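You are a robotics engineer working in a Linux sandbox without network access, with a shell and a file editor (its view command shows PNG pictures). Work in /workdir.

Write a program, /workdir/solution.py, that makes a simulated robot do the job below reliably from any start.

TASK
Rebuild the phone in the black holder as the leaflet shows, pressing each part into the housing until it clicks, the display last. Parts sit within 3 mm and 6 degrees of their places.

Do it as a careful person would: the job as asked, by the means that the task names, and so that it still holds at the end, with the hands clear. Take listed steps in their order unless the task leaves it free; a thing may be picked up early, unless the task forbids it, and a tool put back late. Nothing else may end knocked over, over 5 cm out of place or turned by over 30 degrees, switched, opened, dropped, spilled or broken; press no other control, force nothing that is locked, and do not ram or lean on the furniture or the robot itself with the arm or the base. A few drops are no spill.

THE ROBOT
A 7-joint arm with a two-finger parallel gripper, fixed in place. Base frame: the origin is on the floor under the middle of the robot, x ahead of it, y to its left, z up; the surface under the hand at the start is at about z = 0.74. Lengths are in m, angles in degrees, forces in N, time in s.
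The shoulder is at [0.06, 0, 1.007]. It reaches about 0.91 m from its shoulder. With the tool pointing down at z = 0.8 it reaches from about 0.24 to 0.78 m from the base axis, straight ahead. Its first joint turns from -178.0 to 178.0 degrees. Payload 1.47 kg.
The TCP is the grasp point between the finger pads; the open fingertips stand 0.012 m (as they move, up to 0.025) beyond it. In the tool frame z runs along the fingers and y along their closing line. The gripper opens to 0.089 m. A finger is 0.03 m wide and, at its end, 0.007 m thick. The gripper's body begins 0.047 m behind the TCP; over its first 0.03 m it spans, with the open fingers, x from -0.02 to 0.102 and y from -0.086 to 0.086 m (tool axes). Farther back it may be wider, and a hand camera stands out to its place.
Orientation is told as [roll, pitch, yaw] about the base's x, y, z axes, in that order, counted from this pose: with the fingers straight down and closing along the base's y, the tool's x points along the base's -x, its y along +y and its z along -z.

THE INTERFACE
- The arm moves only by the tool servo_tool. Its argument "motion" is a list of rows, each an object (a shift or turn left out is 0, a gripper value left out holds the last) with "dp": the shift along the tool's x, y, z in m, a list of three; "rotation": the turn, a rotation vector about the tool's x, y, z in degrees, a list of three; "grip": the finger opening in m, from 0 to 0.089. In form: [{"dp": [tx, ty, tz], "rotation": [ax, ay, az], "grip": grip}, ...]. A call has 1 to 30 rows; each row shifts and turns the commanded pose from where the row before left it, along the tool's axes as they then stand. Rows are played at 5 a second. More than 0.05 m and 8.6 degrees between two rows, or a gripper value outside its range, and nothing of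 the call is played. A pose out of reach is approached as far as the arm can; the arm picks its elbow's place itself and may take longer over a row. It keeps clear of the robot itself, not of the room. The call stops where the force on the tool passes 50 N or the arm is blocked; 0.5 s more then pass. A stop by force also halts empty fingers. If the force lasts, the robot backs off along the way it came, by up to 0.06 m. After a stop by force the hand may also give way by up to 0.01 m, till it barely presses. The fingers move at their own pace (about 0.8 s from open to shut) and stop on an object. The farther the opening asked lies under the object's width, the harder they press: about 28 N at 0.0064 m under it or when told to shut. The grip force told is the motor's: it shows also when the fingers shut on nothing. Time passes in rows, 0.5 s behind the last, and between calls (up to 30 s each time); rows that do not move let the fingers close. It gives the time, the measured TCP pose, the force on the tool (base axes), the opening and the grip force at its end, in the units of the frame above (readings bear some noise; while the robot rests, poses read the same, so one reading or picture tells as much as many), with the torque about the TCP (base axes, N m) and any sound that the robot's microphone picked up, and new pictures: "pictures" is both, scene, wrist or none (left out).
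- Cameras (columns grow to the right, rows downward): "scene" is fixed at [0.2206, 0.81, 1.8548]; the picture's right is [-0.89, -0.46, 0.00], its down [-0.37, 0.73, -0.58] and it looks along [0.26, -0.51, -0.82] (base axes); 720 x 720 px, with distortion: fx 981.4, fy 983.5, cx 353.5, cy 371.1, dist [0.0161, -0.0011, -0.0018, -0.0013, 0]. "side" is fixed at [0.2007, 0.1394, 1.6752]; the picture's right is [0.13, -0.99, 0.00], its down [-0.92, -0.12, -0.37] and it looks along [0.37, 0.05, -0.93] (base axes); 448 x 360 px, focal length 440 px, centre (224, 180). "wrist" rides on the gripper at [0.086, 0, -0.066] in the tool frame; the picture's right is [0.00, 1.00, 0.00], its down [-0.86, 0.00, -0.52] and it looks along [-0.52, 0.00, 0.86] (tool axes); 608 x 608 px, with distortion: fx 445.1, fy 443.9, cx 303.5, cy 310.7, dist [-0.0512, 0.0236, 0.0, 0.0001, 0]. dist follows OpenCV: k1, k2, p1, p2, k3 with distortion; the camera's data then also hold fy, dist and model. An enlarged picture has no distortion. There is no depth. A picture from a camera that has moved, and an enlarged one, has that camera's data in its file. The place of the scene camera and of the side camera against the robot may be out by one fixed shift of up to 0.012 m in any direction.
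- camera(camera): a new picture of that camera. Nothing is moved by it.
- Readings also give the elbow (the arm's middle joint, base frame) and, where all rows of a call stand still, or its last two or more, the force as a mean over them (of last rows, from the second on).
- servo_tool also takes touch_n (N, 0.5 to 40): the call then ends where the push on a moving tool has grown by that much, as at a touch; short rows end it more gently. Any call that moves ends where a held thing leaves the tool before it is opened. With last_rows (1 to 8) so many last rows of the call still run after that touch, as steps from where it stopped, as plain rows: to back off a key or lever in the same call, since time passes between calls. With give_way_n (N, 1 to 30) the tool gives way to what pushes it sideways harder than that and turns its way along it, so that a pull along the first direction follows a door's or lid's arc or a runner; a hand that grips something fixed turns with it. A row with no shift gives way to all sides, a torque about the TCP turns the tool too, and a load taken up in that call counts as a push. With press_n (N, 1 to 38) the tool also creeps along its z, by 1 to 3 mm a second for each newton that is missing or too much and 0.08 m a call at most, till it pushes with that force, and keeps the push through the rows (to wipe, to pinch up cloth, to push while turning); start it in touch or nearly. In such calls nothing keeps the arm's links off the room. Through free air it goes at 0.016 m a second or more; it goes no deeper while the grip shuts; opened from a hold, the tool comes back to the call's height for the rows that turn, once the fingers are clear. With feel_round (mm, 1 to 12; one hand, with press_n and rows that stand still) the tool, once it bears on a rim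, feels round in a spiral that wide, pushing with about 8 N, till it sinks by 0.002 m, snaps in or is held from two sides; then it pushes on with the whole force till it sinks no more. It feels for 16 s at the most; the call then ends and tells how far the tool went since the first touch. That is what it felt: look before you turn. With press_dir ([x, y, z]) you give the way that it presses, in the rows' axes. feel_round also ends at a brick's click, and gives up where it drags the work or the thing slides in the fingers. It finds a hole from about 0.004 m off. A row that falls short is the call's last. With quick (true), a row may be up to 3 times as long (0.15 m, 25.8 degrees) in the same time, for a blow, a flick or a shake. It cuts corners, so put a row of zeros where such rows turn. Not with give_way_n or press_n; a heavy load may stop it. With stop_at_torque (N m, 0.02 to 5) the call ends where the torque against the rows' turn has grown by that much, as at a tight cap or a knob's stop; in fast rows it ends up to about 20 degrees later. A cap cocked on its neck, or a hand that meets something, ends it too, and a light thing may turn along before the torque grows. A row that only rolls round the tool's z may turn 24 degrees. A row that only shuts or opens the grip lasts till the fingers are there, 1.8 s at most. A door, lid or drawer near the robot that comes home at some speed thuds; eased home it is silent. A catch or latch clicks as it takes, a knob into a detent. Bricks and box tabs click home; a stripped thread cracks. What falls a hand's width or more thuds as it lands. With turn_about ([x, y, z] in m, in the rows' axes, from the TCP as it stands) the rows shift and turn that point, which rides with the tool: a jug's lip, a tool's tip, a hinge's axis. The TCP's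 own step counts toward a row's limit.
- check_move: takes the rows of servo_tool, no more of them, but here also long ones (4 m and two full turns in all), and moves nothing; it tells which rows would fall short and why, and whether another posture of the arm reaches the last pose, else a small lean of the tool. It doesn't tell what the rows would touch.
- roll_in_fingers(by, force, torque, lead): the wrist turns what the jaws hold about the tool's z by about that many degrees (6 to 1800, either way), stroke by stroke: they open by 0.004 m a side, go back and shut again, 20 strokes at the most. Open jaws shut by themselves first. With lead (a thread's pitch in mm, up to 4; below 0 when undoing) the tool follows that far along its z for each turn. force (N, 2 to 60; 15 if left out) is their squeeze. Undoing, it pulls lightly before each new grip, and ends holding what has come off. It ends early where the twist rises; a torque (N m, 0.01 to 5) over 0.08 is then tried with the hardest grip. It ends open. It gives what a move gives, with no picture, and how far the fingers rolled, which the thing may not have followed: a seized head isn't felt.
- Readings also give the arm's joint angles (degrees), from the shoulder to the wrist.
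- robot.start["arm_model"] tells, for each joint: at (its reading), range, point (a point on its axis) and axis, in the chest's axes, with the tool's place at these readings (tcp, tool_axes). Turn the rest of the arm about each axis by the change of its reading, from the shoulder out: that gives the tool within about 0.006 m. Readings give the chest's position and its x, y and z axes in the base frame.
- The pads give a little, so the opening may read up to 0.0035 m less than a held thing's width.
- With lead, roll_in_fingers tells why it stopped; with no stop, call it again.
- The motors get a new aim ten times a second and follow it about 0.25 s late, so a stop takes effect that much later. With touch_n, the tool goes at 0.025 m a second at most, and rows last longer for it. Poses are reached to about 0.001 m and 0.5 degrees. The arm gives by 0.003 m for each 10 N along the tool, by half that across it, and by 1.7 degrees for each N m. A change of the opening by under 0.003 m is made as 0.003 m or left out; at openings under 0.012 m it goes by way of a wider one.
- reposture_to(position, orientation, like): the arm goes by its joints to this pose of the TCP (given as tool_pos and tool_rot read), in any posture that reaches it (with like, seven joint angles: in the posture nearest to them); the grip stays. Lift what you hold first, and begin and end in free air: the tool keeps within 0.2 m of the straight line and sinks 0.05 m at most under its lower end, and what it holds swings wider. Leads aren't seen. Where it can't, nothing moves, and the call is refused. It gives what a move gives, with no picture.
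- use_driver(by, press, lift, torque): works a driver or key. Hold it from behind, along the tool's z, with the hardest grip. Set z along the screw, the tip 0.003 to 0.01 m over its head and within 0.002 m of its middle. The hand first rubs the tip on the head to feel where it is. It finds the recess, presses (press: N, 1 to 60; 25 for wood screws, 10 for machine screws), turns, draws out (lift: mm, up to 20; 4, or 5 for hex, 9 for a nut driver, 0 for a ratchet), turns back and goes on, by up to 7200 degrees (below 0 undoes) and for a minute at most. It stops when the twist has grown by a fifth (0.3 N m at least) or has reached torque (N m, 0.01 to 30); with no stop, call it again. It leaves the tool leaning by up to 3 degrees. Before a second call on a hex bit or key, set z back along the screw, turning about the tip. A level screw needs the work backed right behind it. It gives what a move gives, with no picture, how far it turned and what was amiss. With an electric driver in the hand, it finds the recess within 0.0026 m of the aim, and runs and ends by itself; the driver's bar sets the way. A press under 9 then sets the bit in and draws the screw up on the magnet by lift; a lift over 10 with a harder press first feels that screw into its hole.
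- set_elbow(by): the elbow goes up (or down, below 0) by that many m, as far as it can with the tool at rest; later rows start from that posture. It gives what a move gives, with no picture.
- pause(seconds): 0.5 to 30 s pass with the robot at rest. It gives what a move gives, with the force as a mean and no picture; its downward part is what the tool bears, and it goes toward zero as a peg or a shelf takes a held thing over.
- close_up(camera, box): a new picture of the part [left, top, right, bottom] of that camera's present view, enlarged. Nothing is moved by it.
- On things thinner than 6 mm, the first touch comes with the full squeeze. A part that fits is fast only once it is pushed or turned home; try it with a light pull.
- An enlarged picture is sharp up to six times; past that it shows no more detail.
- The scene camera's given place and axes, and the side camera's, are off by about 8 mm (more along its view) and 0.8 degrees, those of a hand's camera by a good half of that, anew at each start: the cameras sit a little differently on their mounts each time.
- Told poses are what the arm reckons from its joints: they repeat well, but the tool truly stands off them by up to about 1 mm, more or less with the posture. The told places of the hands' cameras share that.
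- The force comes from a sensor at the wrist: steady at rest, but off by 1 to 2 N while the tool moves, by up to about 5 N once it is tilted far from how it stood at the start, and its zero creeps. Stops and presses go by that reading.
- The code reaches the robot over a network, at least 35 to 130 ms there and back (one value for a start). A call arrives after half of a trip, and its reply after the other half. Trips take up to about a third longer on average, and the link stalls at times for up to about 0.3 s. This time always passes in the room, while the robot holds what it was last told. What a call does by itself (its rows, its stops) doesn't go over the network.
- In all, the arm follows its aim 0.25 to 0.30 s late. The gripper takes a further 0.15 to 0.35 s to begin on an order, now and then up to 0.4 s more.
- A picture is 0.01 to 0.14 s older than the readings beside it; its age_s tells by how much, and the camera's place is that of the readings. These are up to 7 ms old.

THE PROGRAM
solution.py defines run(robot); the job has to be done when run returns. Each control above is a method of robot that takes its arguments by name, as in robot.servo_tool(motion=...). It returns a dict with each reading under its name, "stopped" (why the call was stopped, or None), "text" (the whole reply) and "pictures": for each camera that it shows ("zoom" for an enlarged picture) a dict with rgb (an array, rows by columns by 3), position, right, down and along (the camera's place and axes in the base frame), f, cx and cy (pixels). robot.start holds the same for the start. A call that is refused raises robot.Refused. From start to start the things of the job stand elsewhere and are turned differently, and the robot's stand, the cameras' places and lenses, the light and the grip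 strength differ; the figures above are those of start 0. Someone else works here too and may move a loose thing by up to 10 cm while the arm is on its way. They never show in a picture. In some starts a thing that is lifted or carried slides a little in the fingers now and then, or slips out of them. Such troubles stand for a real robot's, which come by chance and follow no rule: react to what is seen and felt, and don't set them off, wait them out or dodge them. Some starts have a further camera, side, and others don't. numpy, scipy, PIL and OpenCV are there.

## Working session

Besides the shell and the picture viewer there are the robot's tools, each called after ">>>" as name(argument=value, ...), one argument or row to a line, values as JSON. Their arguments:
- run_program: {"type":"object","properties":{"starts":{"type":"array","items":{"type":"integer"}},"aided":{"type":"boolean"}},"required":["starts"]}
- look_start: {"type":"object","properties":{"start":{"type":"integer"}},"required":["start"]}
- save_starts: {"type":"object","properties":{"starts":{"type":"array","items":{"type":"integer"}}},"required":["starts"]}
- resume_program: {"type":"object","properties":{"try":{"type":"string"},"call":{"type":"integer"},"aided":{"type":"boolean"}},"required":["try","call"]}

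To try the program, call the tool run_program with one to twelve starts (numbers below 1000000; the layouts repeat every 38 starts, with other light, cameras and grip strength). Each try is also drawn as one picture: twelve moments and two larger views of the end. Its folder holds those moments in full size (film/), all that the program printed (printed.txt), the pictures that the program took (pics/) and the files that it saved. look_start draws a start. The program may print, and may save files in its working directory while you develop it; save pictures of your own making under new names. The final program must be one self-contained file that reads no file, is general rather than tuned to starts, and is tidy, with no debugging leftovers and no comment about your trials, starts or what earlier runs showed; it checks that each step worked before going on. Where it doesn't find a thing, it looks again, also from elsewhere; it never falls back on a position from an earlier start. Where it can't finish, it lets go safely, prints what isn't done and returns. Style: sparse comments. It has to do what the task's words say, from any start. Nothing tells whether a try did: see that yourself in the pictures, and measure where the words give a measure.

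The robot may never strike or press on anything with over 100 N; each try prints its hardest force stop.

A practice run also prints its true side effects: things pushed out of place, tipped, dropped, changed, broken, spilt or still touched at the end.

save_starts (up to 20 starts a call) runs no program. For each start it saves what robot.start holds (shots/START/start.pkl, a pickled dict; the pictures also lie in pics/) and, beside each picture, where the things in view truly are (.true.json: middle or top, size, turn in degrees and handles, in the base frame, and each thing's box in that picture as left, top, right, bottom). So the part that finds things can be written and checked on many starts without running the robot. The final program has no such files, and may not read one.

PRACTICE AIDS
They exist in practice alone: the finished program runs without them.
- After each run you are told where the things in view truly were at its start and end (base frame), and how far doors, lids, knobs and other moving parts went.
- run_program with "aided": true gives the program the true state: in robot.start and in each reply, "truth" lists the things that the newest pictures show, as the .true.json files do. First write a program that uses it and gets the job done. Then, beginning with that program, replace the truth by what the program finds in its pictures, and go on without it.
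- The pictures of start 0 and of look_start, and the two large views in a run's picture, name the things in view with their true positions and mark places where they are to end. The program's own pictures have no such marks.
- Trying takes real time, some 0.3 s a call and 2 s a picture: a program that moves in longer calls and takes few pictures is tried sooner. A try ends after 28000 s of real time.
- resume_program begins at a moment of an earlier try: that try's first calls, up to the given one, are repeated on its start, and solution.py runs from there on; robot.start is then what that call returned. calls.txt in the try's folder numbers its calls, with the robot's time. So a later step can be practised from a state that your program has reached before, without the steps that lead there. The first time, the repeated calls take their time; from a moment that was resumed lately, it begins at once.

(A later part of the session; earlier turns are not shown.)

View /workdir/m.png

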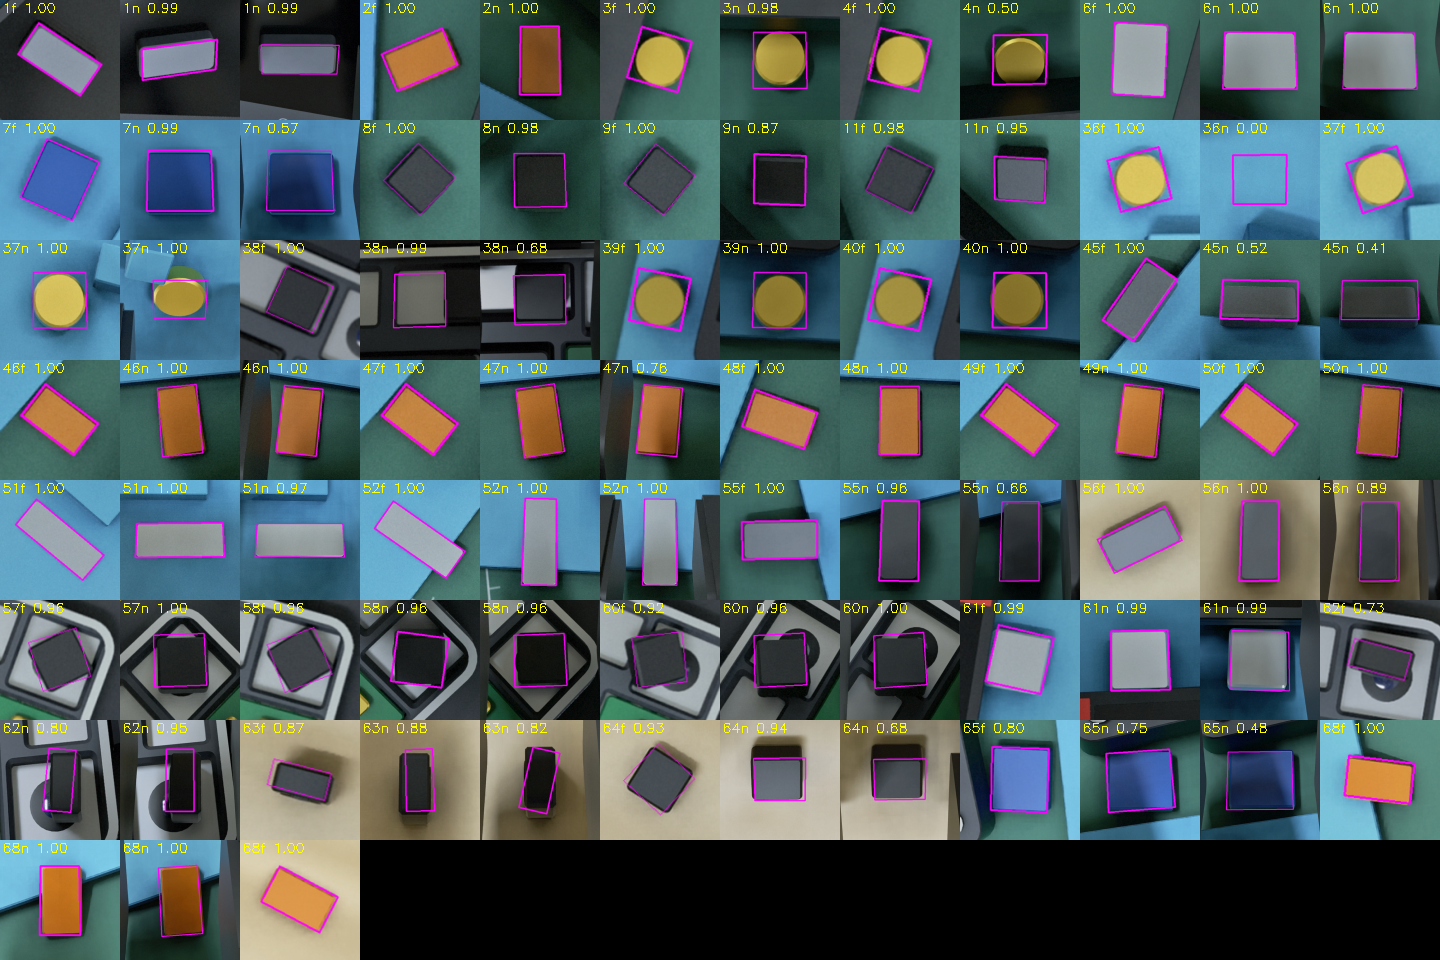

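```bash
cd /workdir && wc -l src/*.py && cat src/e_bench.py
```

```text
   86 src/a_geom.py
  153 src/b_parts.py
  269 src/c_view.py
  184 src/d_hand.py
  412 src/e_bench.py
  563 src/f_job.py
 1667 total

# ---------------------------------------------------------------- the bench

# Something that stands on the table: the pose of its top and its size.
Block = namedtuple("Block", "pose w h")
PLATE_HEIGHT, POST_HEIGHT, TRAY_HEIGHT, PEDESTAL_HEIGHT, TRAVEL_HEIGHT = 14, 20.6, 4, 12, 42
PLATE_TINT = (0.9, 1.0, 1.1)
HOLDER_SHAPE = [(0, 0, PLATE_HEIGHT, HOLDER.w, HOLDER.h), *[(0, y, POST_HEIGHT, 22, 6) for y in (-67, 67)],
                *[(x, y, POST_HEIGHT, 6, 19) for x in (-33, 33) for y in (-30.5, 30.5)]]
HOUSING_SHAPE = [(0, 0, 3.1, 60, 128), *[(x, 0, 5.2, 1.7, 128) for x in (-29.15, 29.15)],
                 *[(0, y, 5.2, 60, 1.7) for y in (-63.15, 63.15)]]


def level(pose):
    return lying(*pose[:3, 3], yaw_of(pose))


def block_of(part, pose):
    return Block(lying(*pose[:2, 3], part.corners(pose)[:, 2].max(), yaw_of(pose)), part.w, part.h)


def block_round(points, z):
    (x, y), (w, h), yaw = cv2.minAreaRect(np.float32(points[:, :2]))
    return Block(lying(x, y, z, yaw), w, h)


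def corners_of(block):
    return apply(block.pose, lattice([-block.w / 2, block.w / 2], [-block.h / 2, block.h / 2], [0]))


def beyond(block, points):
    return outside_by(apply(inv(block.pose), points), 0, 0, block.w, block.h, 0)


def blobs(mask, thinnest, least):
    """The connected areas of a mask, the largest first."""
    mask = cv2.morphologyEx(np.uint8(mask), cv2.MORPH_OPEN, np.ones((thinnest, thinnest), np.uint8))
    labels = cv2.connectedComponents(mask)[1]
    sizes = np.bincount(labels.ravel())
    return [labels == k for k in np.argsort(-sizes) if k and sizes[k] > least]


def blue_areas(view, plane, size, scale):
    rgb, clear, points = from_above(view, plane, size, size, scale)
    blue = (likeness(rgb)["blue"] > 0.7) & clear & (rgb[..., 2] > 85) & (norm(points[..., :2] - SHOULDER[:2]) < 920)
    return [points[area] for area in blobs(blue, int(10 * scale), 4000 * scale ** 2)]


class Bench:
    """What the robot has seen of the table, and the safe ways over it."""

    def __init__(self, robot, hand):
        self.robot, self.hand = robot, hand
        self.lens = View(robot.start["pictures"]["wrist"])
        self.camera = inv(hand.pose) @ self.lens.told
        self.mount, self.gain = np.eye(4), np.ones(3)
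        self.table, self.doubt = 740.0, 4.0
        self.holder = self.phone = self.overview = self.hint = None
        self.unknown = np.zeros((600, 600))
        self.trays, self.pedestals, self.unnamed, self.tried, self.fitted, self.places = [], [], [], [], [], {}

    # ------------------------------------------------------------ getting about

    def blocks(self, without=None):
        blocks = self.trays + self.pedestals + self.unnamed
        blocks += [block_of(part, pose) for part, pose in self.places.items() if part is not without]
        if self.phone is not None:
            for part in self.fitted:
                seat = self.seat(part)
                blocks.append(block_of(part, seat))
                blocks += [Block(seat @ shift(m.x, m.y, m.z), m.w, m.h) for m in part.marks if m.z > part.thick + 1]
        for pose, shape in ((self.holder, HOLDER_SHAPE), (self.phone, HOUSING_SHAPE)):
            blocks += [Block(pose @ shift(x, y, z), w, h) for x, y, z, w, h in shape if pose is not None]
        return blocks

    def ground(self, points, without=None):
        return np.max([np.where(beyond(block, points) < 0.5, block.pose[2, 3], self.table)
                       for block in self.blocks(without)], 0)

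    def floor(self, part, pose, which=max):
        """The height of what is known to be under the middle of a part."""
        return which(self.ground(apply(pose, lattice([-2, 2], [-2, 2], [0])), part))

    def could_lie(self, part, pose):
        """Whether a part that seems to be at this pose is neither sunk in nor afloat."""
        doubt = 4 + norm(pose[:3, 3] - self.lens.pose[:3, 3]) / 100
        highest = max(self.floor(part, pose), self.table + PEDESTAL_HEIGHT) + 4
        return part.big or self.floor(part, pose, min) - doubt < pose[2, 3] < highest + doubt

    def relief(self, pose, without, reach=80):
        """A quick way to tell how far points near this pose would sink into the ground."""
        corner, steps = pose[:3, 3] - reach, range(2 * reach + 1)
        heights = self.ground(corner + lattice(steps, steps, [0]), without).reshape(len(steps), -1)

        def sink(points):
            rows, columns = np.clip(np.rint(points - corner).astype(int), 0, 2 * reach).T[:2]
            return (heights[rows, columns] - points[:, 2]).max()

        return sink

    def seat(self, part):
        phone = self.holder @ shift(z=PLATE_HEIGHT) if self.phone is None else self.phone
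        return phone @ shift(*SEATS.get(part, ()))

    def at_seat(self, part, within):
        return not part.overturned and norm(self.places[part][:2, 3] - self.seat(part)[:2, 3]) < within

    def clear_patch(self, radius):
        options = []
        for spot in apply(self.holder, lattice(range(-160, 161, 20), range(-260, -79, 20), [0])):
            rgb, clear, points = from_above(self.overview, shift(*spot), 2 * radius, 2 * radius, 0.3)
            near = norm(points - spot) < radius
            cost = rgb[near].std(0).mean() + 30 * (1 - clear[near].mean())
            cost += 20 * (self.ground(points[near]).max() - self.table)
            cost += 0.1 * norm(spot - self.holder[:3, 3]) + 0.1 * max(420 - norm(spot[:2] - SHOULDER[:2]), 0)
            options.append((cost, tuple(spot)))
        return min(options)[1]

    def chart(self):
        """Maps how far each point lies beyond the holder and the trays, where tall things may stand."""
        known = np.zeros((600, 600), np.uint8)
        for block in self.trays + [block_of(HOLDER, self.holder)]:
            wedge = np.r_[corners_of(block), [SHOULDER]][:, :2]
            cv2.fillConvexPoly(known, cv2.convexHull(np.int32(wedge / 4 + 300)), 1)
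        known = cv2.morphologyEx(known, cv2.MORPH_CLOSE, cv2.getStructuringElement(cv2.MORPH_ELLIPSE, (45, 45)))
        self.unknown = 4 * cv2.distanceTransform(1 - known, cv2.DIST_L2, 5)

    def remoteness(self, points):
        columns, rows = np.int32(points[..., :2] / 4 + 300).T
        return self.unknown[rows, columns]

    def overhang(self, pose, opening):
        """How much higher the gripper's body would have to be to clear a leaning leaflet wherever it stood."""
        half = 48 + opening / 2
        body = apply(pose, [*lattice([-25, 25], [-half, half], [-47]), (108, -50, -47), (108, 50, -47), (-50, 0, -250)])
        return max((self.table + np.minimum(2 * self.remoteness(body), 290) - body[:, 2]).max(), 0.0)

    def drawn_back(self, pose, opening):
        for _ in range(30):
            if self.overhang(pose, opening):
                way = apply(self.holder, [0, -120, 0])[:2] - pose[:2, 3]
                pose = shift(*way * 12 / max(norm(way), 12)) @ pose
        return pose

    def go(self, goal, grip=None, load=None):
        """Travels over the parts, slowly and low with a load (its corners), by feel beyond the known area."""
        hand = self.hand
        opening = max(hand.opening, grip or 0)
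        if load is None:
            hand.untangle()
            step, height, load = 40, self.table + TRAVEL_HEIGHT, [(0, 0, tip_length(20))]
        else:
            step, height = 25, max(block.pose[2, 3] for block in self.blocks()) + 7

        def raised(pose):
            low = min(lowest(pose, hand.opening), apply(pose, load)[:, 2].min())
            return shift(z=max(height + min(self.overhang(pose, opening), 30) - low, 0)) @ pose

        ends = [raised(hand.aim), raised(goal)]
        inner = [self.drawn_back(pose, opening) for pose in ends]
        stops = [hand.aim, ends[0], inner[0]]
        stops += [raised(self.drawn_back(pose, opening)) for pose in hand.line(inner[1], step - 1, inner[0])]
        legs = [hand.line(b, step, a) for a, b in zip(stops, stops[1:])]
        done = gap(hand.aim, ends[0])[0] < 0.1 or hand.play(legs[0])
        done = done and hand.play(sum(legs[1:], []), grip)
        hand.raise_elbow()
        if done and inner[1] is not ends[1]:
            done = hand.play(hand.line(ends[1], 5) + hand.line(goal, 5, ends[1]), touch_n=6)
        if not (done and hand.settle(goal, 1.5, 1.5)):
            raise Trouble("the hand did not get where it was going")

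    # ------------------------------------------------------------ looking

    def look(self, points):
        """A picture from the hand, enlarged to these points, with the fingers masked."""
        hand = self.hand
        self.lens.pose = hand.pose @ self.camera @ self.mount
        size = len(self.lens.rgb)
        uv = np.clip(self.lens.project(points), 0, size)
        side = int(np.clip(np.ptp(uv, axis=0).max(), size / 6 + 1, size))
        left, top = np.clip((uv.min(0) + uv.max(0) - side) / 2, 0, size - side).astype(int).tolist()
        reply = self.robot.close_up(camera="wrist", box=[left, top, left + side, top + side])
        view = View(reply["pictures"]["zoom"], self.mount, self.gain)
        tip, half, doubt = tip_length(hand.opening), hand.opening / 2, self.doubt
        finger = [lattice([-16 - doubt, 16 + doubt], [half - doubt, half + 10 + doubt], [tip - 40, tip + doubt]),
                  lattice([-14, 20 + doubt], [half, half + 20 + doubt], [tip - 80, tip - 20]),
                  lattice([-14, 22 + doubt], [half, half + 45], [tip - 80, tip - 45])]
        for box, side in itertools.product(finger, (-1, 1)):
            view.hide(apply(hand.pose, box * [1, side, 1]))
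        log_view(view, reply)  #DEV
        return view

    def aim_camera(self, point, distance, twist, lean):
        """Goes where the hand camera has the point at this distance, a little above the picture's middle."""
        bearing = azimuth(point)
        pose = from_polar(bearing, 0, 0, twist, *apply(turn(z=bearing), [0, -lean, 0]))
        pose = shift(*point - apply(pose @ self.camera, [0, -0.1 * distance, distance])) @ pose
        while strain(pose) > 10 and to_polar(pose)[1] > 400:
            pose = from_polar(*to_polar(pose) - 10 * np.eye(7)[1])
        self.go(self.drawn_back(pose, 89), grip=89)

    def overlook(self, point, height=450):
        """Looks straight down on the point."""
        radius = np.clip(norm(point[:2] - SHOULDER[:2]), 430, 800)
        self.aim_camera(apply(lying(*SHOULDER[:2], self.table, azimuth(point)), [radius, 0, 0]), height, 0, 28)

    def look_round(self, point, radius):
        square = lattice([-radius, 0, radius], [-radius, 0, radius], [0])
        return self.look(apply(lying(*point[:2], self.table, azimuth(point)), square))

    def sight(self, part, guess, radius, freedom=None, least=0.35):
        """The pose of the part if a new picture shows it within radius of the guess, else None."""
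        freedom = freedom or (FREE if part.big else RAISED)
        part = assembly(self.fitted) if part is HOUSING else part
        view = self.look(part.corners(guess, radius + 3))
        log_case("sight", (part.name, part.w, part.thick, len(part.marks)), guess, radius, freedom)  #DEV
        may_lean = freedom in (FREE, TIPPED) or self.ground(part.corners(guess, 4), part).max() > self.table
        found = [examine(view, part, guess, freedom, may_lean)]
        if found[0].quality < (0.7 if part.big else 0.87) and radius > 4:
            others = [hit.pose for hit in candidates(view, part, level(guess), radius, 2)]
            if part.big:
                others.append(found[0].pose @ turn(z=180))
            found += [examine(view, part, pose, freedom, may_lean) for pose in others]
        log("sight", part, [(round(float(f.quality), 2), to_vector(inv(guess) @ f.pose)) for f in found])  #DEV
        found = [f for f in found if f.quality > least and abs(f.pose[2, 3] - guess[2, 3]) < 30]
        return max(found, key=lambda f: f.quality).pose if found else None

    def from_afar(self, part):
        return assembly(self.fitted) if part is HOUSING else SELFIE_IN_LIGHT if part is SELFIE else part

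    def scan(self, point, radius, parts, within=None):
        """Searches round the point for the parts that are missing, and checks each find in an enlarged picture."""
        view = self.look_round(point, radius)
        if within:
            view.clear &= view.covered(corners_of(within))
            for part, pose in self.places.items():
                view.hide(part.corners(pose, 3))
        for part, pose in self.finds(view, point, radius, parts, 0.5):
            self.places[part] = pose
            view.hide(part.corners(pose, 3))
        return view

    def finds(self, view, point, radius, parts, least):
        plane = lying(*point[:2], self.table + PEDESTAL_HEIGHT - 2, yaw_of(self.holder))
        log_case("scan", [p.name for p in parts], plane, radius)  #DEV
        hits = [(*hit, part) for part in parts if part not in self.places
                for hit in candidates(view, self.from_afar(part), plane, radius, 2 if part.big else 6)]
        for score, guess, part in sorted(hits, key=lambda hit: -hit[0]):
            look = self.from_afar(part)
            if part not in self.places and score > least:
                floor = self.floor(part, guess)
                if floor > guess[2, 3] or floor == self.table and not part.big:
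                    guess = view.at_height(guess, floor)
                pose = self.sight(look, guess, 5, least=0.72 if look.overturned else 0.6)
                if pose is None or part.overturned and self.is_known(view, part, pose):
                    continue
                if self.could_lie(part, pose):
                    yield part, pose

    def is_known(self, view, face, pose):
        """Whether the outline of a plain face that seems to be at this pose is made of known edges."""
        things = {HOLDER: self.holder, **{part: self.seat(part) for part in [HOUSING, *self.fitted]}, **self.places}
        patches = [Block(at @ shift(m.x, m.y, m.z), m.w, m.h) for part, at in things.items() for m in part.marks]
        patches += [block_of(part, at) for part, at in things.items()] + [Block(self.holder, HOLDER.w, HOLDER.h)]
        patches += [Block(self.holder @ shift(x, y, z), w, h) for x, y, z, w, h in HOLDER_SHAPE]
        rim = np.insert(outline(0, 0, face.w, face.h, face.r, 1)[0], 2, 0, axis=1)
        top = pose @ shift(z=face.thick)
        gaps = [abs(beyond(patch, apply(view.at_height(top, patch.pose[2, 3]), rim))) for patch in patches]
        self.framed = (np.min(gaps, 0) < 1.2).mean()  #DEV
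        return (np.min(gaps, 0) < 1.2).mean() > 0.7

    def is_on_table(self, face, pose, spot):
        """Tells a stray part from its picture on the leaflet by a look from another side, and returns over the spot."""
        if self.remoteness(pose[:3, 3]) < 25:
            return True
        self.aim_camera(pose[:3, 3], 400, 0, 48)
        seen = self.sight(self.from_afar(face), pose, 4, least=0.55)
        self.overlook(spot)
        return seen is not None

    def is_upright(self, part, pose):
        """Whether a part whose outline was found at this pose shows its marks after all."""
        look = self.from_afar(part)
        return any(self.sight(look, pose @ turn(z=yaw), 4, FREE, 0.6) is not None for yaw in (0, 180))

    def lose(self, part):
        self.hint = self.places.pop(part)[:3, 3]

    def locate(self, part):
        """Returns the part, or its wrong face if it has turned over. A missing one is sought all over the bench."""
        faces = WRONG_FACES[part]
        for face in [part, *faces]:
            if face in self.places:
                return face
        first = [tray.pose[:3, 3] for tray in self.trays] if self.hint is None else [self.hint]
        around = apply(self.holder, lattice([-400, -200, 0, 200, 400], [-200, 0, 200], [0]))
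        for spot in first + sorted(around, key=lambda spot: norm(spot - [*first, self.holder[:3, 3]][0])):
            self.overlook(spot)
            radius = 280 if part.big else 150
            view = self.look_round(spot, radius)
            finds = [self.finds(view, spot, radius, [face], 0.7 if face.overturned else 0.25)
                     for face in [part, *faces]]
            for face, pose in itertools.chain(*finds):
                # A plain face is easily mistaken, so each find is tried only twice.
                fresh = face is part or sum(norm(pose[:2, 3] - point) < 4 for point in self.tried) < 2
                if fresh and self.is_on_table(face, pose, spot):
                    if face in faces[:1] and self.is_upright(part, pose):
                        face = part
                    self.places[face] = pose
                    self.tried.append(pose[:2, 3])
                    self.unnamed = [block for block in self.unnamed if beyond(block, pose[:3, 3]) > face.radius]
                    log("found", face, face.thick, to_vector(pose))  #DEV
                    return face
        self.tried = []
        raise Lost(f"the {part} is nowhere to be seen")

    # ------------------------------------------------------------ the first survey

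    def find_holder(self):
        areas = blue_areas(View(self.robot.start["pictures"]["scene"]), shift(300, 0, self.table), 1800, 0.4)
        spots = [np.concatenate(areas).mean(0)] if areas else []
        spots += [apply(lying(*SHOULDER[:2], 0, bearing), [560, 0, 0]) for bearing in (0, 35, -35, -70, 70, -105, 105)]
        for spot in spots:
            self.hand.face(azimuth(spot))
            self.overlook(spot + apply(turn(z=azimuth(spot)), [40, 0, 0]), 480)
            self.overview = self.look_round(spot, 500)
            for hit in candidates(self.overview, HOLDER, lying(*spot[:2], self.table, 0), 280, 2):
                self.holder = self.sight(HOLDER, hit.pose, 10)
                if self.holder is not None:
                    return
        raise Trouble("the holder is nowhere to be seen")

    def calibrate(self):
        """Finds the hand camera's mounting and colour cast from views of the holder and a touch of its plate."""
        hand, shots, casts, touches = self.hand, [], [], []

        def errors(x):
            mount, holder = from_vector(x[:6]), lying(*x[6:])
            off = [to_vector(inv(holder) @ told @ mount @ seen) / np.repeat([0.4, 0.2], 3) for told, seen in shots]
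            height = [((shots[k][0] @ mount @ shots[k][1])[2, 3] + PLATE_HEIGHT - z) / 0.05 for k, z in touches]
            return np.r_[np.ravel(off), height, x[:6] / np.repeat([6, 0.7], 3)]

        def shoot():
            view = self.look(HOLDER.corners(self.holder, 15))
            guesses = [search(view, HOLDER, level(self.holder), 25, [-3, 0, 3], 0.6)[0].pose, self.holder]
            best = max((examine(view, HOLDER, guess, FREE) for guess in guesses), key=lambda f: f.quality)
            if best.quality > 0.6:
                shots.append((view.told, inv(view.pose) @ best.pose))
                rgb, clear, _ = from_above(view, best.pose @ shift(z=PLATE_HEIGHT), 90, 130, 0.5)
                casts.append((np.median(rgb[clear], 0) + 1) / self.gain / PLATE_TINT)
            log("shot", best.quality, to_vector(best.pose))  #DEV
            return best.quality > 0.6

        def solve():
            first = np.r_[to_vector(self.mount), self.holder[:3, 3], yaw_of(self.holder)]
            x = least_squares(errors, first, loss="soft_l1").x
            self.mount, self.holder = from_vector(x[:6]), lying(*x[6:])
            self.gain = np.mean(casts) / np.mean(casts, 0)
            log("gain", self.gain)  #DEV
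            log("mount", x, errors(x)[:-6])  #DEV

        stances = (0, 25, 260), (-95, 0, 230), (95, 0, 230), (60, 0, 260), (-60, 0, 260), (0, 10, 300)
        for twist, lean, distance in stances:
            if len(shots) < 3:
                self.aim_camera(self.holder[:3, 3], distance, twist, lean)
                if shoot():
                    solve()
        self.table = self.holder[2, 3]
        self.scan(self.holder[:3, 3], 110, [BATTERY])
        spots = [self.holder @ lying(0, y, PLATE_HEIGHT + tip_length(0), 90) @ turn(x=180) for y in (0, -20, -40, 20)]
        for pose in sorted(spots, key=lambda p: self.ground(fingertips(p, 0, 10)).max()):
            self.go(shift(z=22) @ pose, grip=0)
            hand.move(shift(z=6) @ pose, 3, touch_n=3)
            touched = hand.stopped or hand.feel_down(14)
            tip = hand.tip
            hand.rise(8)
            hand.grip(89)
            if touched and abs(tip - lowest(pose, 0)) < 4 and shoot():
                touches.append((len(shots) - 1, tip))
                break
        if len(shots) < 4 or not touches:
            raise Trouble("the hand camera could not be calibrated")
        solve()
        self.table, self.doubt = self.holder[2, 3], 0.4

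    def survey_tray(self, point):
        self.overlook(point)
        view = self.scan(point, 310, [HOUSING, BOARD, BATTERY, DISPLAY])
        plane = shift(*point[:2], self.table + TRAY_HEIGHT)
        areas = blue_areas(view, plane, 560, 0.6)
        if not areas:
            return
        tray = block_round(min(areas, key=lambda area: norm(area.mean(0) - point)), plane[2, 3])
        self.trays.append(tray)
        view = self.scan(tray.pose[:3, 3], 165, [part for part in SEATS if not part.big], tray)
        rgb, clear, points = from_above(view, tray.pose @ shift(z=10), tray.w - 16, tray.h - 16, 1)
        other = clear & (likeness(rgb)["blue"] < 0.2)
        self.unnamed += [block_round(points[area], self.table + PEDESTAL_HEIGHT + 3) for area in blobs(other, 3, 30)]
        log("tray", to_vector(tray.pose), tray[1:], [(to_vector(b.pose), b[1:]) for b in self.unnamed])  #DEV

    def survey(self):
        self.find_holder()
        self.calibrate()
        self.overview.pose = self.overview.told @ self.mount
        for area in blue_areas(self.overview, self.holder @ shift(z=TRAY_HEIGHT), 900, 0.5)[:2]:
            self.survey_tray(area.mean(0))
        if HOUSING in self.places:
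            # The battery's pedestal stands beside the housing; when bare it is blue on blue.
            self.pedestals.append(Block(level(self.places[HOUSING]) @ shift(-84.5, 8), 31, 80))
        self.chart()
        log("places", {part: to_vector(pose) for part, pose in self.places.items()})  #DEV
```

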